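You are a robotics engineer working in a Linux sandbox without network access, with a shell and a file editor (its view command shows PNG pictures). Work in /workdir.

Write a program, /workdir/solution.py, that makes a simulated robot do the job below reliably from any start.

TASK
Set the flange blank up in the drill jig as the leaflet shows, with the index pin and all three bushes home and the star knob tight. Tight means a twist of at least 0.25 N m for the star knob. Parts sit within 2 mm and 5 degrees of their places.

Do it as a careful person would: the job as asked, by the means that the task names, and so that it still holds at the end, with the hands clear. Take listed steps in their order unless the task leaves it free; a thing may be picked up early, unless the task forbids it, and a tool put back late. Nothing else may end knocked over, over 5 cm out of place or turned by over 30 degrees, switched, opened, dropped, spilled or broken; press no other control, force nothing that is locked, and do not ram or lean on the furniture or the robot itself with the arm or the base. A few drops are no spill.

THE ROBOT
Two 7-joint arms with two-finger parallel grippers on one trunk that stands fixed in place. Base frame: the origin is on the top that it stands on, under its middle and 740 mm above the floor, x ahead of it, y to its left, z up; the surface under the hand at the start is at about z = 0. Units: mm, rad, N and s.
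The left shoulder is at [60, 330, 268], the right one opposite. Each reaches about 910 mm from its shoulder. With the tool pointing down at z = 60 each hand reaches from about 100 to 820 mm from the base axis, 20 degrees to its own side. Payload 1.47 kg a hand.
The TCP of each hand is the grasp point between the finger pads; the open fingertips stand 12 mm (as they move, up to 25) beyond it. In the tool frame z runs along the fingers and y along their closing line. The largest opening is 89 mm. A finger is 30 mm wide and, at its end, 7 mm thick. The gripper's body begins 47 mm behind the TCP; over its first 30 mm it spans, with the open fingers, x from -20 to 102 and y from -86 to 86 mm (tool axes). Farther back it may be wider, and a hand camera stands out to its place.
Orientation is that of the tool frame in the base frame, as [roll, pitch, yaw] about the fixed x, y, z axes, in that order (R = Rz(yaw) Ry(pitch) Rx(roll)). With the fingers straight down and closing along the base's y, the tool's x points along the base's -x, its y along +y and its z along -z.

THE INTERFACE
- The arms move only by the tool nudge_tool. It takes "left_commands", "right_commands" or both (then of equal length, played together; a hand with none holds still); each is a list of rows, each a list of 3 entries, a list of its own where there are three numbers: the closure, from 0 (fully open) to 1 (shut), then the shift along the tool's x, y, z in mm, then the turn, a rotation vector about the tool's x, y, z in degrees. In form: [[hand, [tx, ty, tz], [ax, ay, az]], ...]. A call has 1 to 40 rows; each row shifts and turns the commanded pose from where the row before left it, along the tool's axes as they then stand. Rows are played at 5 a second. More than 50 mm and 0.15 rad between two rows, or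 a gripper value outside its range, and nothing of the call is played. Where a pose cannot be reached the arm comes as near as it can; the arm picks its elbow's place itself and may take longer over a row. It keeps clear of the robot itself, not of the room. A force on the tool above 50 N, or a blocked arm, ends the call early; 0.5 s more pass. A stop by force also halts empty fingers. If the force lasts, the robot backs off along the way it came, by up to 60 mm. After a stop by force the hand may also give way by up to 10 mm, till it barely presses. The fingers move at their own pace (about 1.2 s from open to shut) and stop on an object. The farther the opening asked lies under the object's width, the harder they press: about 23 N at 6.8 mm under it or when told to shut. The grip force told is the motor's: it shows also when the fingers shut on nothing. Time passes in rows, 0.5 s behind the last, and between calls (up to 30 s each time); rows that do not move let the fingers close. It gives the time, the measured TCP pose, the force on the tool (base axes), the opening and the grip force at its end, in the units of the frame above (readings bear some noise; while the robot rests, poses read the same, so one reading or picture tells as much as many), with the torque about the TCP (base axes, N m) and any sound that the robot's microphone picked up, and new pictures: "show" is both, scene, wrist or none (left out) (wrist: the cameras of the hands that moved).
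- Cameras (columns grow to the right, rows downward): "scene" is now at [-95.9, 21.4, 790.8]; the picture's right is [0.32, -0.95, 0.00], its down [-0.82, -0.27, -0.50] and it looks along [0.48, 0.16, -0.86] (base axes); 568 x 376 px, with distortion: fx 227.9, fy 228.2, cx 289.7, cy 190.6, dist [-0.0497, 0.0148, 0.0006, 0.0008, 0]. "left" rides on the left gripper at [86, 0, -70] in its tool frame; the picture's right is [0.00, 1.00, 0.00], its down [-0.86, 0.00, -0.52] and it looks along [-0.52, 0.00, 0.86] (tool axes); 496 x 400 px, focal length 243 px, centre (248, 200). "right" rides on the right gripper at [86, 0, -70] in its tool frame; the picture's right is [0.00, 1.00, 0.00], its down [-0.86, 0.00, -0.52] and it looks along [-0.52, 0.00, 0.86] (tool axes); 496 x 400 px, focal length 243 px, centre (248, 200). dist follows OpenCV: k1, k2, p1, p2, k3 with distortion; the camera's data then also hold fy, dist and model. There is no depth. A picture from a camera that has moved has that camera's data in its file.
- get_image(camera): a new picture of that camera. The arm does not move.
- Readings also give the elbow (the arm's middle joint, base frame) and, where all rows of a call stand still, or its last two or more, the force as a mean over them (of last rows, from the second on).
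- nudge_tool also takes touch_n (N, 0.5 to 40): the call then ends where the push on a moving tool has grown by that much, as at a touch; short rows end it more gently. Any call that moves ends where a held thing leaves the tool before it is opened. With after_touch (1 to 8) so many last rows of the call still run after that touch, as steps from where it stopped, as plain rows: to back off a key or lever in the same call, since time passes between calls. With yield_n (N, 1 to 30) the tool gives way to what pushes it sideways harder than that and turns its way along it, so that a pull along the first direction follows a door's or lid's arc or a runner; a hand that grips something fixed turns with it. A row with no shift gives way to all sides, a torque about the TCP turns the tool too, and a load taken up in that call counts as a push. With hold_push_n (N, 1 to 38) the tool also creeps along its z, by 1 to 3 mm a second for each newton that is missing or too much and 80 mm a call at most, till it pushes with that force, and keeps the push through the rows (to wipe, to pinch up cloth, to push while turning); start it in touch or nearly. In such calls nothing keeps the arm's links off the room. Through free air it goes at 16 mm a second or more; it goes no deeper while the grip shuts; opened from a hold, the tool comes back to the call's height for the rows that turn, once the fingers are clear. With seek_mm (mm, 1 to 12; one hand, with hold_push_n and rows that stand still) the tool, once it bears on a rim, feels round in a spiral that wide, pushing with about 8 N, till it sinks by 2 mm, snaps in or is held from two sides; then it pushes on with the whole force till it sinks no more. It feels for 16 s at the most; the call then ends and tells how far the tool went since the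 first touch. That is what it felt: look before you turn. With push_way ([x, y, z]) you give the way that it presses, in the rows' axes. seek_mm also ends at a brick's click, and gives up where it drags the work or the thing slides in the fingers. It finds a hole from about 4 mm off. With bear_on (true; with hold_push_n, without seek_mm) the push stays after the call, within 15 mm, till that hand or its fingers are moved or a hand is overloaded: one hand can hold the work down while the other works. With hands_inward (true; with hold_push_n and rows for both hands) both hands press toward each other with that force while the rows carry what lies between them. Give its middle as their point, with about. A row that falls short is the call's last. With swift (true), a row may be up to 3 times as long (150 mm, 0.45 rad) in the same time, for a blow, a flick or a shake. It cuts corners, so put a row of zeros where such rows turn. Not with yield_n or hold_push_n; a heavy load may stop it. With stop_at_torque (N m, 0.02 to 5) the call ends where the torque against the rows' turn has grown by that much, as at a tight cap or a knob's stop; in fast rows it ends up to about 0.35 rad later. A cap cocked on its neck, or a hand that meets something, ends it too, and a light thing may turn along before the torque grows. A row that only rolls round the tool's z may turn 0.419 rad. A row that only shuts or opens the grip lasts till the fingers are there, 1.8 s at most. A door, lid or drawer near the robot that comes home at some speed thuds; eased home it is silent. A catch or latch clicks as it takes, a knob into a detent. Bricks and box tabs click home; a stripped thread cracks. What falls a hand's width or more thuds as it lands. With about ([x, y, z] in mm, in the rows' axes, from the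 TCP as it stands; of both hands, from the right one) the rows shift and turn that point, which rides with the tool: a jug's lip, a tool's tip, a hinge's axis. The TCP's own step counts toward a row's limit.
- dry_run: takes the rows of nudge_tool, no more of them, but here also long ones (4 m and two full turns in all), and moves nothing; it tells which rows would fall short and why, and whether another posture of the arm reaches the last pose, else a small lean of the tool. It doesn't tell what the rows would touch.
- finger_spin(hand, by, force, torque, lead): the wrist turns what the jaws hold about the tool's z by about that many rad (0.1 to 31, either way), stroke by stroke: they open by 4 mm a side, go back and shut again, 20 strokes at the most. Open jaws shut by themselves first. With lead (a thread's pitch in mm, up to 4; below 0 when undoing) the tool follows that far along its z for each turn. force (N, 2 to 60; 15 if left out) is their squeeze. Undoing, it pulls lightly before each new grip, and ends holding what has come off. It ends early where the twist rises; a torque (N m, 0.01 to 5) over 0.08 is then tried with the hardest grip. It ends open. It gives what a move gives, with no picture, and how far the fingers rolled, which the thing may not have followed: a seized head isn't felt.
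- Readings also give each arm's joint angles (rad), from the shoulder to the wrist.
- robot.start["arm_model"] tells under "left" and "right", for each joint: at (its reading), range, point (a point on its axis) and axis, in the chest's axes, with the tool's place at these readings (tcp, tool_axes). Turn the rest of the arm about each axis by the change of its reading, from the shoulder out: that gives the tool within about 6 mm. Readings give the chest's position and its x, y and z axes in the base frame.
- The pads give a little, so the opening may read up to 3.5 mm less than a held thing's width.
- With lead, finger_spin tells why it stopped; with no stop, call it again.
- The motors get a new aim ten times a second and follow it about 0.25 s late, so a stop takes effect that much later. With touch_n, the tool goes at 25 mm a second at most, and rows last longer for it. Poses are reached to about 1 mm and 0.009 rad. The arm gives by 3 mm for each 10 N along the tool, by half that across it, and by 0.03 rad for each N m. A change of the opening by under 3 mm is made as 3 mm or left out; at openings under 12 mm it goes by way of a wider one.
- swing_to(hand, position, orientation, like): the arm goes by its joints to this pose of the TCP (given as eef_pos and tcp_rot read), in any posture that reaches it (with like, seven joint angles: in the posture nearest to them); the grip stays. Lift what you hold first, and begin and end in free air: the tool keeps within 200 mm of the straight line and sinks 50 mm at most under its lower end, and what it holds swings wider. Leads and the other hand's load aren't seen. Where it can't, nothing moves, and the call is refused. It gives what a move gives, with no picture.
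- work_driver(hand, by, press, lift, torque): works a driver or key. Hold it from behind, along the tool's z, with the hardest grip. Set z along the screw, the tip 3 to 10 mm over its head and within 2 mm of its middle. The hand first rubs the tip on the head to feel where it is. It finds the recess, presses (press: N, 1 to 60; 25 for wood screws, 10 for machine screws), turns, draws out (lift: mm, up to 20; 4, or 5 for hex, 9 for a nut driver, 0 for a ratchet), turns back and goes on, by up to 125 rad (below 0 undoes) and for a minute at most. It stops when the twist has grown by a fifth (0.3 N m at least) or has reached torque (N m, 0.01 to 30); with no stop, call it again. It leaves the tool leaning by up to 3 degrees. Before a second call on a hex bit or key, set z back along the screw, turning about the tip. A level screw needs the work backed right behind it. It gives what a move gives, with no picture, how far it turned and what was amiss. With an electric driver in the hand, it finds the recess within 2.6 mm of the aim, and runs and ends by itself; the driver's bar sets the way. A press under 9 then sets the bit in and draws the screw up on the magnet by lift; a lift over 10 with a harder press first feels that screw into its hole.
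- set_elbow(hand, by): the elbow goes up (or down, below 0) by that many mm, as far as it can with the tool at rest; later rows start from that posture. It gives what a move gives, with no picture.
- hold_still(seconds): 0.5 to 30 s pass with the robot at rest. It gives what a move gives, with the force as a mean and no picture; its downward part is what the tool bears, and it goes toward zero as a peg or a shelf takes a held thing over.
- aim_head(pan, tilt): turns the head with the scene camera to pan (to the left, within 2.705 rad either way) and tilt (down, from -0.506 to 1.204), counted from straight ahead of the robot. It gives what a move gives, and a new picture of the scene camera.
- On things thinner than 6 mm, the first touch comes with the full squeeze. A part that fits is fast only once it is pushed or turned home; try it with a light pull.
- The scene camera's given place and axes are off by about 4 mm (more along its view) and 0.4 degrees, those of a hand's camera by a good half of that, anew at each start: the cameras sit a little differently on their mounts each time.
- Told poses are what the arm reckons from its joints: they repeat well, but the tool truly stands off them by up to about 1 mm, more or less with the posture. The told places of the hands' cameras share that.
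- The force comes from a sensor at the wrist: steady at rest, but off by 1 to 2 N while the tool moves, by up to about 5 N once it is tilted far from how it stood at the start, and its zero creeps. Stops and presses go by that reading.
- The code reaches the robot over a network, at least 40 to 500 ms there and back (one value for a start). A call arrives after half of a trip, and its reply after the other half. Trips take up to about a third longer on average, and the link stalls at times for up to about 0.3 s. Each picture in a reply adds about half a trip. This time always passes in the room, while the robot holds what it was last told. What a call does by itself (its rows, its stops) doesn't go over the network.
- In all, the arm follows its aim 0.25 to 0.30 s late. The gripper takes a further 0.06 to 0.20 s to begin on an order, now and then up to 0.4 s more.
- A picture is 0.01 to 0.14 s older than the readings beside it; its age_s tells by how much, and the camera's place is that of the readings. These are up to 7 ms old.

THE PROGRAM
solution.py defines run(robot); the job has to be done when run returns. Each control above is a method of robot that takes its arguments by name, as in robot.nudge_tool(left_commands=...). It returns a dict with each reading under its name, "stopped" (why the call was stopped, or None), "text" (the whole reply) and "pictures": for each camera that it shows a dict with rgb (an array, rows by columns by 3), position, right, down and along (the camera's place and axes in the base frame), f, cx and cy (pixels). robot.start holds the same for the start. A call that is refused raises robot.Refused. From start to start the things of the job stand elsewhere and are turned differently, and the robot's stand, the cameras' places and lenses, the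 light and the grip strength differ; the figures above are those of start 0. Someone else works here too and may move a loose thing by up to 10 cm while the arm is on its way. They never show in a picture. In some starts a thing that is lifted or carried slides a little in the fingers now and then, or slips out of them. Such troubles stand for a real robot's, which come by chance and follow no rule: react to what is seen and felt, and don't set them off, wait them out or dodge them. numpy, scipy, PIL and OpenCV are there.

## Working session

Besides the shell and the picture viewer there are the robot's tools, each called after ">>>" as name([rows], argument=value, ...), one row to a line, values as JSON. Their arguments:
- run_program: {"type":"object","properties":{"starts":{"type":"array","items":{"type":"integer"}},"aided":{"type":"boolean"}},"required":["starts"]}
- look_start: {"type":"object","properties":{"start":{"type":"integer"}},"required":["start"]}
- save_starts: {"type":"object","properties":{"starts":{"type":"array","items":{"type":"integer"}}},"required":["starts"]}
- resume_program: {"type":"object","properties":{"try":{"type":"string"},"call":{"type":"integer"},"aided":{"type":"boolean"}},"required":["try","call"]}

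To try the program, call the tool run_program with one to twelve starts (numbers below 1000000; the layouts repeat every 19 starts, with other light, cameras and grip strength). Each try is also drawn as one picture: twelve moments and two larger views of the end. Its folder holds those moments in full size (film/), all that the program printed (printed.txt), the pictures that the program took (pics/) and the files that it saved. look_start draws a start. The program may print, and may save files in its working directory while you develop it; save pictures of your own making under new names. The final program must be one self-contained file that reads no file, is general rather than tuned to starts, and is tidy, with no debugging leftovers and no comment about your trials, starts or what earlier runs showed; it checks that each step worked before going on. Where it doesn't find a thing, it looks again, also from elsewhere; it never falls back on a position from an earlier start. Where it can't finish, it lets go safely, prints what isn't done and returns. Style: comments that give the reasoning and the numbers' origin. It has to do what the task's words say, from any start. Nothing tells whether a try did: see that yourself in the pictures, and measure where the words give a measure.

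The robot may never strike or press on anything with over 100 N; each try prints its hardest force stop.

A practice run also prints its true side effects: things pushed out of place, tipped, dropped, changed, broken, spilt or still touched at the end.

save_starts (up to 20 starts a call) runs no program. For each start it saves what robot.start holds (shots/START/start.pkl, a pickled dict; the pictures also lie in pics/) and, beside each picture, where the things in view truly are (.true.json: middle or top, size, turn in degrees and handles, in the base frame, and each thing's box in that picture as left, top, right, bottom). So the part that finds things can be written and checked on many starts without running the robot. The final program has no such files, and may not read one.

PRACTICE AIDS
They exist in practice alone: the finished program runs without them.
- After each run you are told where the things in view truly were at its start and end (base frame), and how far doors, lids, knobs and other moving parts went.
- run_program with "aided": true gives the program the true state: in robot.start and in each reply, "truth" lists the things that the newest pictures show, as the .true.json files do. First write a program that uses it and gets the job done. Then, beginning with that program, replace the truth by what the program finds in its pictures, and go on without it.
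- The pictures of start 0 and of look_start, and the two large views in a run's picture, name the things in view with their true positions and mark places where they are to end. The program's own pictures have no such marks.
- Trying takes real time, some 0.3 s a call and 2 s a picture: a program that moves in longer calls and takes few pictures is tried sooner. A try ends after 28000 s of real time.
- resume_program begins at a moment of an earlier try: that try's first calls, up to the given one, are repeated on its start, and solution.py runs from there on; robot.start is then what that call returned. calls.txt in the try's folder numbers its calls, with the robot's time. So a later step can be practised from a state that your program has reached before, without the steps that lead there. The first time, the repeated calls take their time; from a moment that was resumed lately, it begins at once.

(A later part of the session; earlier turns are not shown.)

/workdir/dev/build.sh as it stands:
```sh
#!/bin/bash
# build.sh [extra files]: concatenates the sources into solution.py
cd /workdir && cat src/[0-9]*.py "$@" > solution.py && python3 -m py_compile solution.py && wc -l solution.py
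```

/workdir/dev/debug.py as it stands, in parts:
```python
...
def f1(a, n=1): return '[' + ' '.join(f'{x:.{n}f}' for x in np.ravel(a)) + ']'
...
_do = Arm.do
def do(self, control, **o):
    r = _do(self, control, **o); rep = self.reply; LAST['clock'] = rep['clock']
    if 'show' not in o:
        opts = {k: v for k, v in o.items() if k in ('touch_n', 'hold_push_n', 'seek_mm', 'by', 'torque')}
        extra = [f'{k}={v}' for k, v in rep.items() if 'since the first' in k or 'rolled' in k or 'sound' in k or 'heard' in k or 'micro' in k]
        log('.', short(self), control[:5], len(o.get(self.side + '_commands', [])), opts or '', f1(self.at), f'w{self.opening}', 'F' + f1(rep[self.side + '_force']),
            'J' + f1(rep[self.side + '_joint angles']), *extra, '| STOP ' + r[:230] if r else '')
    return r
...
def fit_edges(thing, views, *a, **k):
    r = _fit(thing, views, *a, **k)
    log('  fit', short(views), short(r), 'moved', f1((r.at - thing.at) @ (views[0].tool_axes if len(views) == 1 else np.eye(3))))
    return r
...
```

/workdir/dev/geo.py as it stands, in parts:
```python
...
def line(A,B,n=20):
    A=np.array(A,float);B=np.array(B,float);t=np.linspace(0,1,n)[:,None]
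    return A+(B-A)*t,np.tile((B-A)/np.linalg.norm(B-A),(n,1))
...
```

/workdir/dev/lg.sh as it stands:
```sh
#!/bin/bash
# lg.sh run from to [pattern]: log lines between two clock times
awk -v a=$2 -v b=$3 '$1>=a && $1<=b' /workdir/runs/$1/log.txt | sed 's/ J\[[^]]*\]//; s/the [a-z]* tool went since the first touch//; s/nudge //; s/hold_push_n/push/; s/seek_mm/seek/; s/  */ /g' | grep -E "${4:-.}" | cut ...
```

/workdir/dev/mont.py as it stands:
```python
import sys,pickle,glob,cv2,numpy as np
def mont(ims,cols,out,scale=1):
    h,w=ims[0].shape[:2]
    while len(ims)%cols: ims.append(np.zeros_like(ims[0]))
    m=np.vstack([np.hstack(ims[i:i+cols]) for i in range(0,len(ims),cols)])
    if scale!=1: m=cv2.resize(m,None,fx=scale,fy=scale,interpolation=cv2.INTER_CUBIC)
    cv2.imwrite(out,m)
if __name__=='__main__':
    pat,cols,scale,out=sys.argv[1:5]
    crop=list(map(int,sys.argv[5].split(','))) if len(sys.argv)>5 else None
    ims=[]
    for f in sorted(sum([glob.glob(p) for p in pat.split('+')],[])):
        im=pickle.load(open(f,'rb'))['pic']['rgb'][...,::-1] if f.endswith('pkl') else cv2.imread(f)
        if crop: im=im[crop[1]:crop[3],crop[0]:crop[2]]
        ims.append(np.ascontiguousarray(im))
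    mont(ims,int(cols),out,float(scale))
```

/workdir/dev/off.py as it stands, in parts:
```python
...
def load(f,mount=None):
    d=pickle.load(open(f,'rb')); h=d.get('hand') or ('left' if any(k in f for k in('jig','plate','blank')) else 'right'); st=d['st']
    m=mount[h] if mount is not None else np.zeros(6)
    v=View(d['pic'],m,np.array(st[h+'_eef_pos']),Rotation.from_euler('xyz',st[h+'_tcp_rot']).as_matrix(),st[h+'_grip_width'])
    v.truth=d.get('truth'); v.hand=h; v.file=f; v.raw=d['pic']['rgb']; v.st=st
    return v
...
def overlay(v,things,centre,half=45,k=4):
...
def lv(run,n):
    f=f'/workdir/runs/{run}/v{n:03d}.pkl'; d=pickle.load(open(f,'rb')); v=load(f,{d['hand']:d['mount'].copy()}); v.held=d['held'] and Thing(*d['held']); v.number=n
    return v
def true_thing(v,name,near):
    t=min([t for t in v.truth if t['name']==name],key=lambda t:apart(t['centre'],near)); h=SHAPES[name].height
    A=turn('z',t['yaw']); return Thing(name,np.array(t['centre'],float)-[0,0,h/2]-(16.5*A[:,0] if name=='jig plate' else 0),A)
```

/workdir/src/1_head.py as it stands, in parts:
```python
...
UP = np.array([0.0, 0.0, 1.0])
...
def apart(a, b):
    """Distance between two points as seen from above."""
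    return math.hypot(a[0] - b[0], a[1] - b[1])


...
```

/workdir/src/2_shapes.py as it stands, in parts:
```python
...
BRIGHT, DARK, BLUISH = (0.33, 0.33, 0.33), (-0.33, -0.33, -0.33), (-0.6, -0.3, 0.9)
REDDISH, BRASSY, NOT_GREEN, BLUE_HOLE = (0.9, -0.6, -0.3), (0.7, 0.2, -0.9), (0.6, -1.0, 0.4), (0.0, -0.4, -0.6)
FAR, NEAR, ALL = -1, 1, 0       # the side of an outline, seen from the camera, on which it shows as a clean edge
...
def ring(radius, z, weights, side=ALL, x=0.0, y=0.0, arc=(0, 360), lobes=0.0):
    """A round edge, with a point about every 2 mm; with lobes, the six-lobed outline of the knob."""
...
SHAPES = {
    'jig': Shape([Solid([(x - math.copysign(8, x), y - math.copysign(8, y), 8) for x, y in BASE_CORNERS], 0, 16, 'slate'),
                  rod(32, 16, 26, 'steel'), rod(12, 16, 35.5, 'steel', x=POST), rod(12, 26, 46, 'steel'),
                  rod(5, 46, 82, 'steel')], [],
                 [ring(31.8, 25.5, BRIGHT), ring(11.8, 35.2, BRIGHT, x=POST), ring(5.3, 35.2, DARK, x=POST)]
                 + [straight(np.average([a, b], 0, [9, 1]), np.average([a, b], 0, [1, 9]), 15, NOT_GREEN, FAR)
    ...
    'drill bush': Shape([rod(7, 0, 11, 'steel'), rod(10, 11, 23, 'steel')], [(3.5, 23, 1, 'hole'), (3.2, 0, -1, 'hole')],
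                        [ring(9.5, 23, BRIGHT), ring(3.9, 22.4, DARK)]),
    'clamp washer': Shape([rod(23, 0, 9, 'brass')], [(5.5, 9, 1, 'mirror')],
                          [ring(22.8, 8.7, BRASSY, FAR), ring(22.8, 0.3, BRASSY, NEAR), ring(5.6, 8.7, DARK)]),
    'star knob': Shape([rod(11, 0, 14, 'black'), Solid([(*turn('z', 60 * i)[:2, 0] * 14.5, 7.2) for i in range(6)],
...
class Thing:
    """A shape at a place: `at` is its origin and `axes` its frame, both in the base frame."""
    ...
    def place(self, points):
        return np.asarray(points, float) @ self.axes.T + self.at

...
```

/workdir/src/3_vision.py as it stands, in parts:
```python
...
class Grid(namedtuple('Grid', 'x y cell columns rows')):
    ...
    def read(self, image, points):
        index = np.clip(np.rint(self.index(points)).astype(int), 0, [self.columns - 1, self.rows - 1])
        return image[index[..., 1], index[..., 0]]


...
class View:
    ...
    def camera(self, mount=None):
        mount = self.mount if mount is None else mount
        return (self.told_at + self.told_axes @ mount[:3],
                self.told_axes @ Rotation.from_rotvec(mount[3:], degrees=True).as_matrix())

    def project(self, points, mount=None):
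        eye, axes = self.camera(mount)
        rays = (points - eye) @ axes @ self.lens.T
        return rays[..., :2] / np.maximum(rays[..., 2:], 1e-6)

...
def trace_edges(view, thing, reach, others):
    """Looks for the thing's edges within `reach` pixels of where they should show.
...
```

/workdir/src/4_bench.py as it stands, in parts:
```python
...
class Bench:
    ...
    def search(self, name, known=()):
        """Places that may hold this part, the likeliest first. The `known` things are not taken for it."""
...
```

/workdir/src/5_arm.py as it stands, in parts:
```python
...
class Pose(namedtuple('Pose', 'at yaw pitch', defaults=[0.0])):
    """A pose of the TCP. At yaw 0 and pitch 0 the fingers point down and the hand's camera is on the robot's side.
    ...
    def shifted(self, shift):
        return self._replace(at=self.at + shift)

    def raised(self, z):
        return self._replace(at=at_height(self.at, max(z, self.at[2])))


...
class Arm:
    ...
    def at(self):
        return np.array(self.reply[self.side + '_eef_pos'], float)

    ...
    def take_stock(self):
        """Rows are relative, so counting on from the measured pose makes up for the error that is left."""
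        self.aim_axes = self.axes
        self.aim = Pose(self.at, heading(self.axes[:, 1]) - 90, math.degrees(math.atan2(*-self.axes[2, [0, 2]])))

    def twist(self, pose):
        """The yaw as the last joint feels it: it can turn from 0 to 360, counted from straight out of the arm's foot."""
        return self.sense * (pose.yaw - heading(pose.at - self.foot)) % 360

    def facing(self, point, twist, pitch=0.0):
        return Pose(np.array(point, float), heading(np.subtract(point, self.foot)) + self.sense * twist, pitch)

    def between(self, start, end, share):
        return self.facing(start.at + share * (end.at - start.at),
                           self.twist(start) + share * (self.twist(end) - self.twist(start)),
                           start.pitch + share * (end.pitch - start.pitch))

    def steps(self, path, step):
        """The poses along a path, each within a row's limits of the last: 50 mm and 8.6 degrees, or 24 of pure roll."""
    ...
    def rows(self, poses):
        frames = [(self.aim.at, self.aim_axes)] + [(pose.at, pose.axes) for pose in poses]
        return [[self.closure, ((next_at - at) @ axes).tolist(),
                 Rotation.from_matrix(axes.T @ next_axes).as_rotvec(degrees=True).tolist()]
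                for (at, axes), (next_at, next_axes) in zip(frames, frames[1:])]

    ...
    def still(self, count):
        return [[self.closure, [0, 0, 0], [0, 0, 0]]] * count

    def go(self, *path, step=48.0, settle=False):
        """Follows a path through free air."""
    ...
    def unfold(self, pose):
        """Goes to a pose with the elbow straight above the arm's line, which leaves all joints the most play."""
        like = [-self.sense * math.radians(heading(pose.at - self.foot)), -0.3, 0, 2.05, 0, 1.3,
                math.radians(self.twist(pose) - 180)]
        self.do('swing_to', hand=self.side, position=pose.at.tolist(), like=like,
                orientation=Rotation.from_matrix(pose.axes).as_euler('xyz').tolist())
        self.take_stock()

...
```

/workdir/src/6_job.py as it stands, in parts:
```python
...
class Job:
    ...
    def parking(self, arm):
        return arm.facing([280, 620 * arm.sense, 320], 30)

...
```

View /workdir/pics/a.png

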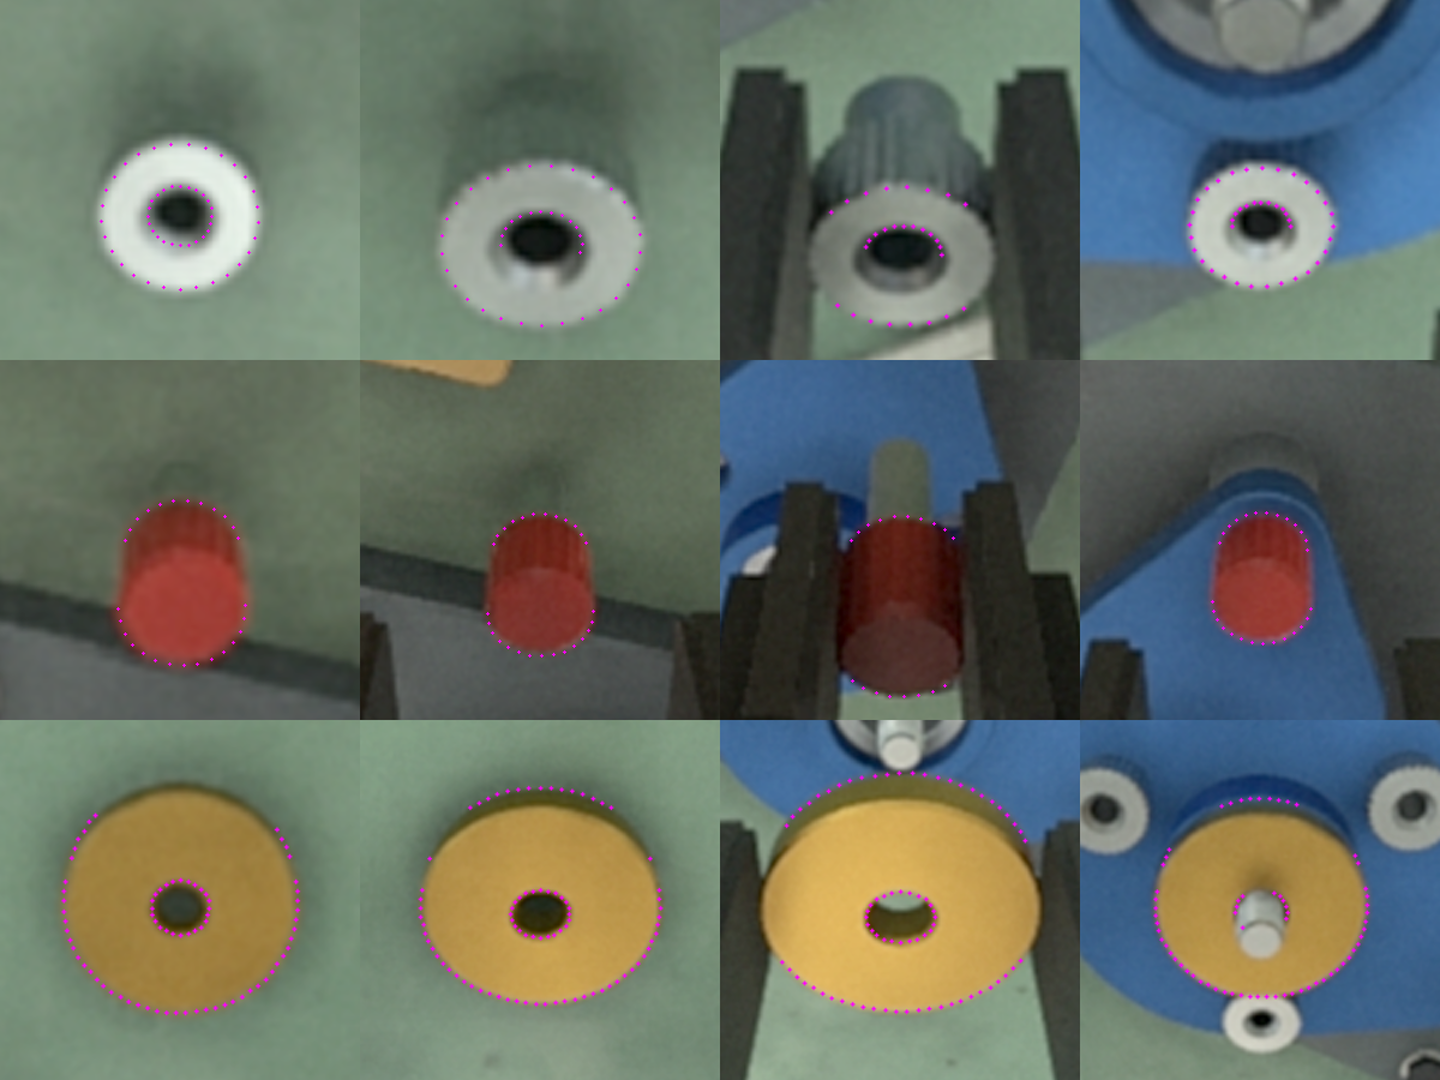

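```bash
cd /workdir && W=200 dev/lg.sh 013_start41 774 800; W=330 dev/lg.sh 013_start43 30 60 | head -12;  W=170 dev/lg.sh 013_start41 600 650 | grep -v look
```

```text
 774.3 . R 11 [560.4 -252.3 149.0] w61.1 F[-0.8 0.0 -1.3] 
 775.2 . look v107 R P([560.4 -252.1 149.2] y140 p-0)
 775.2 = sight <knob [556.6 -249.4 28.0] y-160.0 t180.0 m0.93> TRUE [561 -253 14] y21.0 t0 
 776.6 . R 2 [556.9 -248.6 70.0] w61.1 F[-1.4 0.4 -0.6] 
 777.5 . look v108 R P([556.8 -248.9 70.3] y140 p-0)
 777.5 = sight <knob [554.8 -248.6 28.0] y-160.0 t180.0 m0.91> TRUE [561 -253 14] y21.0 t0 
 777.5 > turn_over <knob [554.8 -248.6 28.0] y-160.0 t180.0 m0.91>
 777.5 = plan (R P([542.2 -248.6 41.0] y-180 p-60) 44) 
 777.5 = plan (R P([542.2 -248.6 41.0] y-180 p-60) 44) 
 782.2 . R 12 [542.2 -248.8 150.2] w44.0 F[-1.1 0.0 -1.1] 
 783.1 . look v109 R P([543.1 -248.5 150.3] y-180 p-60)
 783.1 = sight <knob [562.6 -252.0 28.0] y-160.0 t180.0 m0.88> TRUE [561 -253 14] y21.0 t0 
 784.5 . R 2 [549.2 -252.2 69.5] w44.0 F[-0.4 0.2 -1.1] 
 785.4 . look v110 R P([549.2 -251.8 69.8] y-180 p-60)
 785.4 = sight <knob [562.6 -252.0 28.0] y-160.0 t180.0 m0.92> TRUE [561 -253 14] y21.0 t0 
 785.4 > pick R <knob [562.6 -252.0 28.0] y-160.0 t180.0 m0.92> 
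 786.8 . R 1 [550.3 -252.5 59.7] w44.0 F[-0.9 0.1 -0.9] 
 788.5 . R 5 {'touch_n': 6} [550.4 -251.6 40.8] w44.3 F[-0.8 0.1 -0.8] 
 789.8 . R 1 [550.3 -251.6 40.9] w43.1 F[-0.8 0.2 -0.6] 
 789.8 !! pick the fingers did not get the star knob
 791.1 . R 1 [550.3 -251.6 40.9] w58.9 F[-0.7 0.1 -1.0] 
 792.2 . R 2 [550.4 -251.6 86.2] w58.9 F[-1.1 -0.3 -1.4] 
 793.3 . R 2 [550.0 -252.3 149.6] w58.9 F[-1.0 0.0 -1.0] 
 793.3 > fetch star knob
 793.3 > turn_over <knob [562.6 -252.0 28.0] y-160.0 t180.0 m0.92>
 793.3 = plan (R P([550.0 -252.0 41.0] y-180 p-60) 44) 
 793.3 = plan (R P([550.0 -252.0 41.0] y-180 p-60) 44) 
 795.2 . R 1 [550.5 -251.9 149.5] w44.0 F[-1.0 0.1 -1.2] 
 796.1 . look v111 R P([550.5 -252.0 149.5] y-180 p-60)
 796.1 = sight <knob [561.7 -251.1 28.0] y-160.0 t180.0 m0.87> TRUE [561 -252 14] y20.0 t0 
 797.4 . R 2 [548.6 -251.7 70.0] w44.0 F[-0.2 0.0 -1.7] 
 798.3 . look v112 R P([548.4 -252.1 70.9] y-180 p-60)
 798.3 = sight <knob [562.6 -251.1 28.0] y-160.0 t180.0 m0.91> TRUE [561 -252 14] y20.0 t0 
 798.3 > pick R <knob [562.6 -251.1 28.0] y-160.0 t180.0 m0.91> 
 799.7 . R 1 [550.4 -250.9 60.6] w44.0 F[-0.9 -0.3 -1.0] 
 31.9 . R 7 [517.3 -53.6 315.3] w88.8 F[-0.2 -0.2 0.4] 
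 32.9 . look v7 R P([517.1 -53.0 315.2] y6 p-10)
 34.8 . R 5 [314.8 -45.1 300.3] w88.8 F[0.1 -0.4 0.2] 
 35.8 . look v8 R P([315.5 -44.7 300.3] y19 p-25)
 35.8 = survey (<jig [341.0 199.2 0.0] y-90.0 t0.0 m0.63>)<blank [191.8 288.5 0.0] y0.0 t0.0 m0.92> <plate [472.9 516.1 0.0] y120.0 t0.0 m0.90> <pin [209.0 12.0 0.0] y0.0 t0.0 m0.55> <bush [306.6 -43.4 0.0] y0.0 t0.0 m0.57> <bush [255.6 2.3 0.0] y0.0 t0.0 m0.54> <bush [145.1 173.3 0.0] y0.0 t0.0 m0.51> <washer [303.4 66.1 0.0] y
 48.6 . R 19 [282.0 -618.7 321.6] w88.8 F[-0.1 0.0 0.2] 
 48.6 !! plan no hand can get at the flange blank
 48.6 > fetch flange blank
 48.6 !! plan no hand can get at the flange blank
 48.6 > fetch flange blank
 48.6 !! plan no hand can get at the flange blank
 48.6 > fetch flange blank
 600.3 . R 2 [421.2 30.9 164.7] w52.1 F[-1.1 0.4 -1.5] 
 600.3 > fetch drill bush
 600.3 > turn_over <bush [190.3 -6.0 10.0] y180.0 t90.0 m0.45>
 600.3 !! plan no hand can get at the drill bush
 600.3 = plan (R P([173.3 -6.0 27.0] y-180 p0) 42) 
 600.3 = plan (R P([173.3 -6.0 27.0] y-180 p0) 42) 
 605.9 . R 22 [172.7 -6.9 149.4] w41.9 F[-1.1 0.5 -0.9] 
 606.8 = sight <bush [188.9 -6.0 10.0] y180.0 t90.0 m0.43> TRUE [177 -6 10] y97.0 t90 
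 608.1 . R 2 [172.0 -5.9 62.1] w41.9 F[-1.0 0.4 -1.0] 
 609.0 = sight <bush [188.9 -6.0 10.0] y180.0 t90.0 m0.38> TRUE [177 -6 10] y97.0 t90 
 609.0 > pick R <bush [188.9 -6.0 10.0] y180.0 t90.0 m0.38> 
 610.2 . R 1 [172.5 -5.6 52.7] w41.9 F[-0.8 0.0 -0.9] 
 612.3 . R 7 {'touch_n': 6} [172.0 -5.8 26.8] w41.9 F[-1.3 0.1 -1.1] 
 613.9 . R 1 [172.0 -5.6 26.9] w19.5 F[-1.2 0.2 -0.9] 
 613.9 > set_down R 0
 624.4 . R 16 [237.5 5.2 38.4] w19.5 F[-0.9 0.0 -1.5] 
 626.1 . R 4 {'touch_n': 3} [238.8 5.1 26.8] w19.5 F[-0.9 0.1 -0.6] | STOP stopped in row 4 (right hand): the force on the tool changed by as much as was asked; the comma
 627.4 . R 1 [238.8 5.2 26.8] w35.6 F[-1.0 0.2 -1.1] 
 628.6 . R 2 [237.8 4.9 71.8] w35.6 F[-0.9 0.4 -1.1] 
 628.6 > turn_over <bush [243.3 -11.0 10.0] y106.7 t90.0 m0.00>
 628.6 = plan (R P([234.5 18.4 27.2] y107 p-60) 42) 
 628.6 = plan (R P([234.5 18.4 27.2] y107 p-60) 42) 
 632.0 . R 11 [234.6 18.1 149.8] w41.5 F[-1.2 0.6 -1.6] 
 632.9 = sight <bush [242.0 -10.6 10.0] y100.0 t90.0 m0.52> TRUE [240 0 10] y16.0 t90 
 634.2 . R 2 [234.4 20.0 62.1] w41.5 F[-0.7 0.2 -1.4] 
 635.1 = sight <bush [242.0 -10.6 10.0] y100.0 t90.0 m0.50> TRUE [240 0 10] y16.0 t90 
 635.1 > pick R <bush [242.0 -10.6 10.0] y100.0 t90.0 m0.50> 
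 636.3 . R 1 [236.7 19.8 52.0] w41.5 F[-1.1 0.0 -1.1] 
 638.4 . R 7 {'touch_n': 6} [236.3 19.9 27.4] w41.5 F[-0.6 0.2 -1.3] 
 640.1 . R 1 [236.7 19.7 27.5] w19.5 F[-0.9 0.0 -0.9] 
 640.1 > set_down R 30
 644.7 . R 18 [245.1 -16.7 42.9] w19.2 F[-0.7 0.0 -0.5] 
 645.8 . R 4 {'touch_n': 3} [245.7 -17.1 44.0] w0.0 F[-0.9 0.0 -0.3] | STOP stopped in row 1 (right hand): the held thing left the tool; the commanded pose is now the mea
 645.8 !! set_down the drill bush slipped out of the fingers
 647.0 . R 1 [245.7 -17.0 44.0] w16.1 F[-1.1 0.2 -1.2] 
 648.2 . R 2 [245.0 -17.4 88.8] w16.1 F[-0.9 0.1 -1.2] 
 649.3 . R 2 [244.8 -17.0 149.6] w16.1 F[-0.7 0.6 -0.9] 
 649.3 > fetch drill bush
 649.3 > survey 
```

```bash
cd /workdir && cat > dev/x1.py <<'EOF'


def run(robot):
    job = Job(robot)
    for arm in job.arms: arm.unfold(job.parking(arm))
    a = job.arms[1]; rng = np.random.default_rng(1)
    def watch(tag, n=4):
        out = [f1(a.at - a.aim.at)]
        for i in range(n):
            _do(a, 'nudge_tool', right_commands=a.still(1)); out.append(f1(a.at - a.aim.at))
        print(tag, ' '.join(out), f1(Rotation.from_matrix(a.axes @ a.aim_axes.T).as_rotvec(degrees=True), 2), a.reply['clock'], file=OUT, flush=True)
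    OUT = open('exp.txt', 'w')
    for i in range(3):
        x, y, tw = rng.uniform(300, 420), rng.uniform(-100, 150), rng.uniform(30, 200)
        P = lambda z, d=(0, 0, 0): a.facing([x, y, z], tw).shifted(np.array(d))
        a.go(P(260)); watch('far')
        a.go(P(200), step=30); watch('down60')
        a.go(P(200, (0.7, 0, 0))); watch('x.7', 2)
        a.go(P(200, (0.7, -0.7, 0))); watch('y-.7', 2)
        a.go(P(200, (0.3, -0.3, 0))); watch('.4', 2)
        a.go(P(180), step=4); watch('slow20', 2)
        a.go(P(260)); a.go(P(200), P(192), P(190), step=26); watch('eased', 2)
    for kw in (dict(hold_push_n=8, yield_n=2), dict(hold_push_n=8, yield_n=2, push_way=[0, 0, 1]), dict(touch_n=8, yield_n=2)):
        try: a.do('nudge_tool', right_commands=a.still(3), **kw); print(kw, a.at, a.reply['text'][:200], file=OUT)
        except robot.Refused as e: print(kw, 'refused', e, file=OUT)
    a.take_stock(); a.go(job.parking(a))
    for yaw in range(0, 360, 30):
        p = Pose(np.array([191.8, 288.5, 37.0]), yaw)
        if 25 < a.twist(p) < 335:
            poses = a.steps([p.raised(150), p], 48); th = poses[::-2][::-1]
            print(yaw, len(th), robot.dry_run(right_commands=a.rows(th))['text'][:200], file=OUT)
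    OUT.close()
EOF
dev/build.sh dev/debug.py dev/x1.py
```

```text
1277 solution.py
```

>>> run_program(starts=[43], aided=true)

```text
start 43: the program ran to its end; ended at 107 s after 94 calls; force stops 0; side effects: none; picture: runs/014_start43/film.png
truly, at the start (base frame, mm): flange blank middle [192.0, 288.0, 15.0], turned -46.0 degrees; jig plate middle [465.0, 530.0, 13.0], turned 118.0 degrees; drill bush middle [308.0, -43.0, 12.0], turned 53.0 degrees; drill bush middle [145.0, 174.0, 12.0], turned 76.0 degrees; drill bush middle [257.0, 2.0, 12.0], turned 23.0 degrees; index pin middle [210.0, 12.0, 22.0], turned 90.0 degrees; clamp washer middle [305.0, 65.0, 5.0], turned -24.0 degrees; star knob middle [319.0, -210.0, 14.0], turned 12.0 degrees; bush block middle [410.0, -70.0, 11.0], turned -90.0 degrees; flange jig leaflet middle [593.0, 130.0, 133.0], turned -98.0 degrees; sealed tin middle [650.0, -330.0, 35.0], turned -102.0 degrees
truly, at the end (base frame, mm): flange blank middle [192.0, 288.0, 15.0], turned -46.0 degrees; jig plate middle [465.0, 530.0, 13.0], turned 118.0 degrees; drill bush middle [308.0, -43.0, 12.0], turned 53.0 degrees; drill bush middle [145.0, 174.0, 12.0], turned 76.0 degrees; drill bush middle [257.0, 2.0, 12.0], turned 23.0 degrees; index pin middle [210.0, 12.0, 22.0], turned 90.0 degrees; clamp washer middle [305.0, 65.0, 5.0], turned -24.0 degrees; star knob middle [319.0, -210.0, 14.0], turned 12.0 degrees
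```

```bash
cd /workdir && cat runs/014_start43/exp.txt
```

```text
far [2.9 0.8 -2.9] [2.5 -0.2 -2.8] [2.6 -0.2 -2.8] [2.6 -0.2 -2.8] [2.6 -0.2 -2.8] [-0.09 -0.12 -0.25] 15.5
down60 [3.0 -0.4 -3.2] [2.8 -0.4 -2.7] [2.8 -0.5 -2.7] [2.8 -0.5 -2.7] [2.8 -0.5 -2.7] [-0.09 -0.12 -0.30] 20.5
x.7 [3.0 -0.4 -2.5] [2.9 -0.3 -2.5] [2.9 -0.3 -2.5] [-0.09 -0.12 -0.19] 23.4
y-.7 [3.2 -0.3 -2.4] [3.2 -0.4 -2.5] [3.2 -0.4 -2.5] [-0.09 -0.12 -0.19] 26.3
.4 [2.8 -1.0 -2.5] [2.8 -1.0 -2.5] [2.8 -1.0 -2.5] [-0.09 -0.12 -0.19] 29.3
slow20 [3.1 -0.2 -2.8] [3.1 -0.3 -2.5] [3.1 -0.3 -2.6] [-0.09 -0.12 -0.19] 33.2
eased [3.4 -0.5 -2.3] [3.3 -0.6 -2.5] [3.3 -0.6 -2.5] [-0.14 -0.12 -0.19] 38.3
far [2.9 -0.3 -1.9] [2.8 0.2 -2.0] [2.8 0.2 -2.0] [2.8 0.2 -2.0] [2.8 0.2 -2.0] [-0.14 -0.10 -0.24] 44.8
down60 [2.5 -0.1 -1.7] [2.8 -0.4 -1.4] [2.8 -0.3 -1.4] [2.8 -0.3 -1.4] [2.8 -0.3 -1.4] [-0.16 -0.06 -0.29] 49.9
x.7 [2.1 -0.3 -1.4] [2.1 -0.3 -1.4] [2.1 -0.3 -1.4] [-0.16 -0.06 -0.29] 52.9
y-.7 [2.4 -0.7 -1.4] [2.3 -0.6 -1.3] [2.3 -0.6 -1.4] [-0.16 -0.06 -0.29] 55.8
.4 [2.2 -0.2 -1.5] [2.3 -0.1 -1.5] [2.2 -0.1 -1.5] [-0.16 -0.06 -0.29] 58.8
slow20 [2.7 0.0 -1.3] [2.8 0.0 -1.1] [2.8 0.0 -1.1] [-0.16 -0.06 -0.29] 62.8
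eased [2.4 0.1 -1.2] [2.4 0.0 -1.2] [2.4 0.0 -1.2] [-0.16 -0.06 -0.29] 67.8
far [1.9 0.6 -1.4] [2.2 0.4 -1.6] [2.2 0.4 -1.6] [2.2 0.4 -1.6] [2.2 0.4 -1.6] [-0.23 -0.02 -0.19] 73.1
down60 [2.3 -0.3 -1.7] [2.4 -0.4 -1.4] [2.4 -0.4 -1.5] [2.4 -0.4 -1.5] [2.4 -0.4 -1.5] [-0.23 -0.02 -0.19] 78.3
x.7 [2.7 -0.1 -1.8] [2.6 -0.1 -1.8] [2.6 -0.1 -1.8] [-0.23 -0.02 -0.19] 81.3
y-.7 [3.0 -0.3 -1.6] [3.0 -0.2 -1.6] [2.9 -0.2 -1.6] [-0.23 -0.02 -0.19] 84.2
.4 [3.0 0.6 -1.7] [3.1 0.5 -1.7] [3.0 0.5 -1.7] [-0.23 -0.02 -0.19] 87.1
slow20 [2.5 0.4 -1.7] [2.8 0.6 -1.2] [2.8 0.6 -1.3] [-0.23 -0.02 -0.19] 90.9
eased [2.4 0.5 -1.2] [2.4 0.4 -1.1] [2.4 0.4 -1.1] [-0.23 -0.02 -0.19] 95.9
{'hold_push_n': 8, 'yield_n': 2} [401.5   2.7 178.2] clock: 97.2
left_eef_pos: [280.2, 619.7, 319.5]
left_tcp_rot: [3.14, 0.002, -1.696]
left_force: [0.5, -0.3, -0.3]
left_mean force: [0.46, -0.28, -0.15]
left_ft_torque: [0.06, 0.07, -0.01]
left_grip_wi
{'hold_push_n': 8, 'yield_n': 2, 'push_way': [0, 0, 1]} [402.5   2.5 168.2] clock: 98.6
left_eef_pos: [280.2, 619.7, 319.5]
left_tcp_rot: [3.14, 0.002, -1.696]
left_force: [0.5, -0.2, -0.2]
left_mean force: [0.46, -0.29, -0.15]
left_ft_torque: [0.04, 0.08, -0.01]
left_grip_wi
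{'touch_n': 8, 'yield_n': 2} [402.4   2.6 168.4] clock: 99.9
left_eef_pos: [280.2, 619.7, 319.5]
left_tcp_rot: [3.14, 0.002, -1.696]
left_force: [0.5, -0.3, -0.1]
left_mean force: [0.45, -0.28, -0.17]
left_ft_torque: [0.06, 0.07, -0.01]
left_grip_wi
0 17 right hand would fall short: row 15, 16, 17 (row 15: the arm would meet the other arm; short by 52.0 mm and 0.017 rad; no clear posture reaches the last pose from here; it does with the tool turned by
30 19 right hand would fall short: row 16, 17, 18, 19 (row 16: the arm would meet the other arm; short by 47.0 mm and 0.017 rad; no clear posture reaches the last pose from here; it does with the tool turne
120 19 right hand would fall short: row 16, 17, 18, 19 (row 16: the arm would meet the other arm; short by 21.0 mm and 0.105 rad; no clear posture reaches the last pose from here; it does with the tool turne
150 17 right hand would fall short: row 14, 15, 16, 17 (row 14: the arm would meet the other arm; short by 5.0 mm and 0.017 rad; no clear posture reaches the last pose from here; it does with the tool turned
180 15 right hand would fall short: row 12, 13, 14, 15 (row 12: the arm would meet the other arm; short by 24.0 mm and 0.087 rad; no clear posture reaches the last pose from here; it does with the tool turne
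210 13 right hand would fall short: row 11, 12, 13 (row 11: the arm would meet the other arm; short by 82.0 mm and 0.244 rad; no clear posture reaches the last pose from here; it does with the tool turned by
240 12 right hand would fall short: row 10, 11, 12 (row 10: the arm would meet the other arm; short by 48.0 mm and 0.122 rad; no clear posture reaches the last pose from here; it does with the tool turned by
270 12 right hand would fall short: row 9, 10, 11, 12 (row 9: the arm would meet the robot's body; short by 23.0 mm and 0.035 rad; no clear posture reaches the last pose from here; it does with the tool turn
300 13 right hand would fall short: row 10, 11, 12, 13 (row 10: the arm would meet the other arm; short by 33.0 mm and 0.035 rad; no clear posture reaches the last pose from here; it does with the tool turne
330 15 right hand would fall short: row 12, 13, 14, 15 (row 12: the arm would meet the other arm; short by 18.0 mm and 0.017 rad; no clear posture reaches the last pose from here; it does with the tool turne
```

```bash
cd /workdir && python3 - <<'EOF'
import json,glob,math
for n in range(19):
    T={}
    for f in glob.glob(f'shots/{n}/pics/*.true.json'):
        d=json.load(open(f)); d=d if isinstance(d,list) else d.get('things',d)
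        for t in d: T[(t['name'],tuple(t['centre'][:2]))]=t
    out=[]
    for (name,(x,y)),t in T.items():
        if name in('bush block','sealed tin') or 'leaflet' in name or 'brush' in name: continue
        l,r,m=math.hypot(x-60,y-330),math.hypot(x-60,y+330),math.hypot(x,y)
        if min(l,r)<215 or m<170 or min(l,r)>570: out.append(f"{name.split()[-1]}({x:.0f},{y:.0f}) L{l:.0f} R{r:.0f}")
    print(n,len(T),'; '.join(out))
EOF
```

```text
0 10 
1 10 blank(208,255) L166 R603
2 10 pin(213,-402) L748 R169
3 10 
4 11 blank(228,294) L172 R646; knob(112,-18) L352 R316
5 9 blank(192,288) L139 R632
6 10 blank(212,231) L181 R581; knob(133,-236) L571 R119
7 11 blank(195,187) L197 R534
8 11 bush(187,204) L179 R549
9 10 blank(118,189) L152 R522; bush(111,97) L239 R430
10 7 blank(131,95) L245 R431; plate(229,407) L186 R756
11 10 knob(247,281) L193 R639
12 10 
13 10 blank(256,339) L196 R697; washer(197,-336) L680 R137; knob(633,-273) L832 R576
14 10 blank(191,328) L131 R671; bush(654,-295) L862 R595
15 10 washer(201,-202) L550 R190
16 8 
17 10 
18 10 blank(211,195) L203 R546; knob(200,-258) L604 R157
```

```bash
cd /workdir && cat > dev/x1.py <<'EOF'


def run(robot):
    import re
    job = Job(robot); L, R = job.arms
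    for arm in job.arms: arm.unfold(job.parking(arm))
    OUT = open('exp.txt', 'w')
    def scan(a, xy, pitches=(0,), z=37.0):
        for pitch in pitches:
            out = []
            for tw in range(30, 331, 30):
                p = a.facing([*xy, z], tw, pitch); mid = a.facing(a.foot + (p.at - a.foot) * [1, 1, 0] / apart(p.at, a.foot) * 400 + [0, 0, 150], tw, pitch)
                poses = a.steps([mid], 48)[::-4][::-1]
                keep, keep_ax = a.aim, a.aim_axes
                tail = [a.between(mid, p.raised(150), 0.5), p.raised(150), p.raised(90), p]
                t = robot.dry_run(**{a.side + '_commands': a.rows(poses + tail)})['text']
                m = re.search(r'short: row ([\d, ]+) \(row \d+: (.*?);', t)
                if not m: out.append('ok')
                else:
                    rows = [int(x) - len(poses) for x in m.group(1).split(',')]; why = m.group(2)
                    out.append(('O' if 'other' in why else 'B' if 'body' in why else 'J' + ''.join(re.findall(r'\d', why.split('at its')[0])) if 'joint' in why else why[:12]) + ':' + ''.join(str(max(r, 0)) for r in rows if r >= 0))
            print(a.side[0], xy, pitch, ' '.join(out), file=OUT, flush=True)
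    for xy in ((192, 288), (191, 328), (208, 255), (256, 339)): scan(L, xy, (0, -20, 20))
    for xy in ((133, -236), (197, -336), (213, -402), (112, -18)): scan(R, xy, (0, -20))
    for park in ((280, 620, 320), (60, 680, 320), (-120, 630, 320), (420, 420, 420), (120, 800, 320)):
        try: L.unfold(L.facing(park, 30))
        except robot.Refused as e: print('refused', park, e, file=OUT); continue
        print('park', park, L.reply['left_joint angles'], file=OUT)
        for xy in ((192, 288), (191, 328), (208, 255)): scan(R, xy)
    OUT.close()
EOF
dev/build.sh dev/debug.py dev/x1.py
```

```text
1275 solution.py
```

>>> run_program(starts=[43], aided=true)

```text
start 43: the program ran to its end; ended at 112 s after 392 calls; force stops 0; side effects: none; picture: runs/015_start43/film.png
truly, at the start (base frame, mm): flange blank middle [192.0, 288.0, 15.0], turned -46.0 degrees; jig plate middle [465.0, 530.0, 13.0], turned 118.0 degrees; drill bush middle [308.0, -43.0, 12.0], turned 53.0 degrees; drill bush middle [145.0, 174.0, 12.0], turned 76.0 degrees; drill bush middle [257.0, 2.0, 12.0], turned 23.0 degrees; index pin middle [210.0, 12.0, 22.0], turned 90.0 degrees; clamp washer middle [305.0, 65.0, 5.0], turned -24.0 degrees; star knob middle [319.0, -210.0, 14.0], turned 12.0 degrees; bush block middle [410.0, -70.0, 11.0], turned -90.0 degrees; flange jig leaflet middle [593.0, 130.0, 133.0], turned -98.0 degrees; sealed tin middle [650.0, -330.0, 35.0], turned -102.0 degrees
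truly, at the end (base frame, mm): flange blank middle [192.0, 288.0, 15.0], turned -46.0 degrees; jig plate middle [465.0, 530.0, 13.0], turned 118.0 degrees; drill bush middle [308.0, -43.0, 12.0], turned 53.0 degrees; drill bush middle [145.0, 174.0, 12.0], turned 76.0 degrees; drill bush middle [257.0, 2.0, 12.0], turned 23.0 degrees; index pin middle [210.0, 12.0, 22.0], turned 90.0 degrees; clamp washer middle [305.0, 65.0, 5.0], turned -24.0 degrees; star knob middle [319.0, -210.0, 14.0], turned 12.0 degrees
```

```bash
cd /workdir && cat runs/015_start43/exp.txt
```

```text
l (192, 288) 0 B:234 B:34 B:234 J24:34 J24:34 J24:34 J24:34 B:34 B:234 J24:34 B:234
l (192, 288) -20 ok ok B:234 B:234 J24:234 J24:234 J24:234 B:234 B:234 ok ok
l (192, 288) 20 J24:234 B:234 B:234 ok ok ok ok ok B:234 B:234 J47:234
l (191, 328) 0 B:234 B:34 B:234 B:34 J24:34 J24:34 J24:34 B:34 B:234 B:34 B:234
l (191, 328) -20 B:4 B:34 B:234 B:234 J24:234 J24:234 J24:234 B:234 B:234 B:34 B:34
l (191, 328) 20 J24:234 B:234 B:234 B:34 ok ok ok B:34 B:234 B:234 J47:234
l (208, 255) 0 J24:4 J24:4 J24:4 J24:4 J24:4 J24:4 J24:4 J24:4 J24:4 J24:4 J47:34
l (208, 255) -20 ok ok ok J24:34 J24:234 J24:234 J24:234 J24:34 B:4 ok ok
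l (208, 255) 20 J24:234 J24:34 ok ok ok ok ok ok ok J24:34 J47:234
l (256, 339) 0 ok ok ok ok ok ok ok ok ok ok ok
l (256, 339) -20 ok ok ok B:4 J24:34 J24:234 J24:34 J4:4 ok ok ok
l (256, 339) 20 J24:34 J4:4 ok ok ok ok ok ok ok B:4 J47:234
r (133, -236) 0 B:234 B:234 B:234 B:234 B:234 B:234 B:34 B:234 B:234 B:234 B:234
r (133, -236) -20 B:234 B:34 B:234 B:234 J24:234 J24:234 J24:234 B:234 B:234 B:34 B:234
r (197, -336) 0 B:234 J24:34 B:234 J24:34 J24:34 J24:34 J24:34 J24:34 B:234 J24:34 B:234
r (197, -336) -20 ok ok B:234 B:234 J24:234 J24:234 J24:234 B:234 B:234 ok ok
r (213, -402) 0 ok J24:4 J24:4 ok J24:4 J24:4 ok J24:4 J24:4 J24:4 J47:34
r (213, -402) -20 ok ok ok J24:34 J24:234 J24:234 J24:34 J24:34 ok ok ok
r (112, -18) 0 ok ok B:4 ok ok ok ok ok ok ok ok
r (112, -18) -20 ok ok ok ok ok ok B:4 ok ok ok ok
park (280, 620, 320) [-0.824, -0.391, -0.08, 2.161, -0.033, 1.372, -2.59]
r (192, 288) 0 O:234 O:1234 O:234 O:1234 O:1234 O:234 O:1234 O:1234 O:234 O:1234 O:1234
r (191, 328) 0 O:1234 O:1234 O:1234 O:1234 O:1234 O:1234 O:1234 O:1234 O:1234 O:1234 O:1234
r (208, 255) 0 O:234 O:234 O:234 O:1234 O:1234 O:234 O:234 O:234 O:234 O:234 O:234
park (60, 680, 320) [-1.497, -0.443, -0.056, 2.201, -0.024, 1.379, -2.594]
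r (192, 288) 0 O:234 O:234 O:234 O:234 O:234 O:234 O:234 O:234 O:234 O:234 O:234
r (191, 328) 0 O:1234 O:1234 O:1234 O:1234 O:1234 O:1234 O:1234 O:1234 O:1234 O:1234 O:1234
r (208, 255) 0 O:234 O:234 O:234 O:234 O:234 O:234 O:234 O:234 O:234 O:234 O:234
park (-120, 630, 320) [-2.019, -0.442, -0.073, 2.201, -0.03, 1.382, -2.585]
r (192, 288) 0 O:234 O:234 O:234 O:234 O:234 O:234 O:234 O:234 O:234 O:234 O:234
r (191, 328) 0 O:234 B:234 O:234 O:234 O:234 O:234 O:234 O:234 O:234 O:234 O:234
r (208, 255) 0 O:234 O:234 O:234 O:234 O:234 O:234 O:234 O:234 O:234 O:234 O:234
park (420, 420, 420) [-0.019, -0.316, -0.176, 1.801, -0.054, 1.655, -2.56]
r (192, 288) 0 O:234 O:234 O:1234 O:1234 ok O:234 O:234 ok ok ok ok
r (191, 328) 0 O:234 B:234 O:1234 O:1234 O:234 O:234 O:234 ok ok ok O:234
r (208, 255) 0 ok ok O:234 O:234 ok ok ok ok ok ok ok
park (120, 800, 320) [-1.314, -0.023, -0.126, 1.805, -0.002, 1.356, -2.615]
r (192, 288) 0 O:234 O:234 O:234 O:234 O:1234 O:234 O:234 O:234 O:234 O:234 O:234
r (191, 328) 0 O:234 B:234 O:234 O:1234 O:1234 O:1234 O:234 O:234 O:234 O:234 O:234
r (208, 255) 0 O:234 O:234 O:234 O:234 O:234 O:234 O:234 O:234 O:234 O:234 O:234
```

```bash
cd /workdir && python3 - <<'EOF'
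p='/workdir/src/2_shapes.py'; s=open(p).read()
s=s.replace("[ring(9.5, 23, BRIGHT), ring(3.9, 22.4, DARK)]","[ring(9.7, 22.8, BRIGHT)]")
s=s.replace("[ring(22.8, 8.7, BRASSY, FAR), ring(22.8, 0.3, BRASSY, NEAR), ring(5.6, 8.7, DARK)]","[ring(22.7, 8.7, BRASSY), ring(5.6, 8.7, DARK)]")
s=s.replace("(0.7, 0.2, -0.9)","(1.0, 0.0, -0.7)")
open(p,'w').write(s)
EOF
cat > dev/t_edge.py <<'EOF'
exec(open('/workdir/dev/off.py').read())
import collections
res=collections.defaultdict(list)
for r in sys.argv[1:]:
  for f in sorted(glob.glob(f'/workdir/runs/{r}/v*.pkl')):
    v=lv(r,int(f[-7:-4]))
    if not v.mount.any() or not v.truth: continue
    for t in v.truth:
        if t['name'] not in SHAPES or t['tilt']>2 or apart(t['centre'],v.tool_at)>45: continue
        g=true_thing(v,t['name'],t['centre']); inhand=g.at[2]>85
        if not inhand: g.at[2]=min([0,26,36,22,36.7,62,71],key=lambda z:abs(z-g.at[2]))
        if t['name']=='flange blank' and any(u['name']=='jig plate' and apart(u['centre'],t['centre'])<30 for u in v.truth): continue
        oth=[true_thing(v,u['name'],u['centre']) for u in v.truth if u is not t and u['name'] in SHAPES and u['tilt']<2]
        e=fit_edges(g,[v],np.eye(3)[:2],[UP],oth,(6,3,1.5))
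        if e.match<0.3: print('low',r,v.number,t['name'],'%.2f'%e.match); continue
        dist=np.linalg.norm(v.camera()[0]-e.middle); key=(t['name'],'hand' if inhand else 'near' if dist<165 else 'far','jig' if 1<g.at[2]<85 else '')
        row=[e.match]
        for ed in e.shape.edges:
            sub=Thing(e.name,e.at,e.axes); sub.shape=e.shape._replace(edges=[ed])
            loc,px,n,c=trace_edges(v,sub,2,oth)
            row.append(np.median(((px-v.project(e.place(loc)))*n).sum(1))*dist/243 if len(loc)>3 else np.nan)
        res[key].append(row)
import warnings; warnings.simplefilter('ignore')
for k in sorted(res): a=np.array(res[k]); print(*k,len(a),'match %.2f min %.2f'%(a[:,0].mean(),a[:,0].min()),'out mm',np.nanmean(a[:,1:],0))
EOF
python3 dev/t_edge.py 013_start41
```

```text
low 013_start41 105 drill bush 0.00
clamp washer far  1 match 1.00 min 1.00 out mm [ 0.03 -0.39]
clamp washer hand  1 match 0.78 min 0.78 out mm [ 0.02 -0.07]
clamp washer near  1 match 0.96 min 0.96 out mm [ 0.11 -0.33]
clamp washer near jig 1 match 0.82 min 0.82 out mm [0.1  0.43]
drill bush far  6 match 1.00 min 1.00 out mm [-0.11]
drill bush far jig 13 match 1.00 min 1.00 out mm [0.01]
drill bush hand  10 match 0.81 min 0.61 out mm [-0.1]
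drill bush near  5 match 1.00 min 1.00 out mm [-0.03]
drill bush near jig 11 match 0.98 min 0.90 out mm [0.04]
flange blank far  1 match 0.96 min 0.96 out mm [ 0.11 -0.46]
flange blank hand  1 match 0.93 min 0.93 out mm [-0.01 -0.2 ]
flange blank near  1 match 0.92 min 0.92 out mm [-0.05 -0.37]
flange blank near jig 1 match 0.95 min 0.95 out mm [ 0.08 -0.17]
index pin far  1 match 1.00 min 1.00 out mm [-0.11 -0.11]
index pin far jig 9 match 1.00 min 1.00 out mm [-0.13 -0.15]
index pin hand  2 match 0.56 min 0.56 out mm [  nan -0.01]
index pin near  1 match 1.00 min 1.00 out mm [-0.23 -0.33]
index pin near jig 4 match 0.97 min 0.96 out mm [-0.28 -0.32]
jig plate far  1 match 0.83 min 0.83 out mm [-0.13 -0.57 -0.05   nan -1.34   nan   nan   nan -0.04 -0.23  0.05 -0.1  -0.42]
jig plate far jig 15 match 0.66 min 0.49 out mm [-0.03  0.03  0.07  0.01 -0.8    nan   nan   nan -0.08  0.22  0.68  0.33  0.05]
jig plate hand  1 match 0.63 min 0.63 out mm [-0.31 -0.06 -0.03   nan -0.18 -0.21   nan -0.08   nan   nan -0.5  -0.04 -0.34]
jig plate near  1 match 0.56 min 0.56 out mm [-0.21 -0.63 -0.2    nan   nan   nan   nan   nan -0.36 -0.51 -0.03 -0.23 -0.41]
jig plate near jig 13 match 0.66 min 0.59 out mm [-0.06 -0.2   0.03 -0.02 -0.38   nan   nan -0.37 -0.1   0.15  0.52  0.11 -0.01]
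star knob far  14 match 0.68 min 0.39 out mm [-0.54 -0.45]
star knob near  4 match 0.44 min 0.40 out mm [-0.66 -0.12]
```

```bash
cd /workdir && cat > dev/t1.py <<'EOF'
exec(open('/workdir/dev/off.py').read())
r='013_start41'; ims=[]
for n,name,half in ((24,'jig plate',125),(46,'jig plate',100),(64,'jig plate',100),(107,'star knob',42),(108,'star knob',62),(109,'star knob',42)):
    v=lv(r,n); t=true_thing(v,name,v.tool_at); t.at[2]=36 if 'plate' in name else 0
    oth=[true_thing(v,u['name'],u['centre']) for u in v.truth if u['name']!=name and u['name'] in SHAPES and u['tilt']<2]
    t=fit_edges(t,[v],np.eye(3)[:2],[UP],oth,(6,3,1.5)); print(n,t.at,t.yaw,'%.2f'%t.match)
    k=500//(2*half); im=overlay(v,[],t.middle,half,k); x0=np.rint(v.project(t.middle))-half
    loc,px,nn,c=trace_edges(v,t,2.5,oth)
    for p,q in zip(v.project(t.place(loc)),px):
        a=(p+.5-x0)*k; b=a+(q-p)*k*4
        cv2.line(im,tuple(a.astype(int)),tuple(b.astype(int)),(0,255,255),1); cv2.circle(im,tuple(a.astype(int)),1,(255,0,255),-1)
    ims.append(cv2.resize(im,(500,500)))
mont(ims,3,'pics/a.png',1)
EOF
python3 dev/t1.py
```

```text
24 [390.48  48.28  36.  ] -93.18503127110857 0.67
46 [390.97  48.32  36.  ] -90.43356179017881 0.67
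64 [390.17  49.96  36.  ] -89.57427269161698 0.68
107 [ 560.22 -252.32    0.  ] 21.118661663327313 0.56
108 [ 559.59 -252.19    0.  ] 21.27445036626213 0.47
109 [ 560.58 -252.37    0.  ] 21.057105083865675 0.85
```

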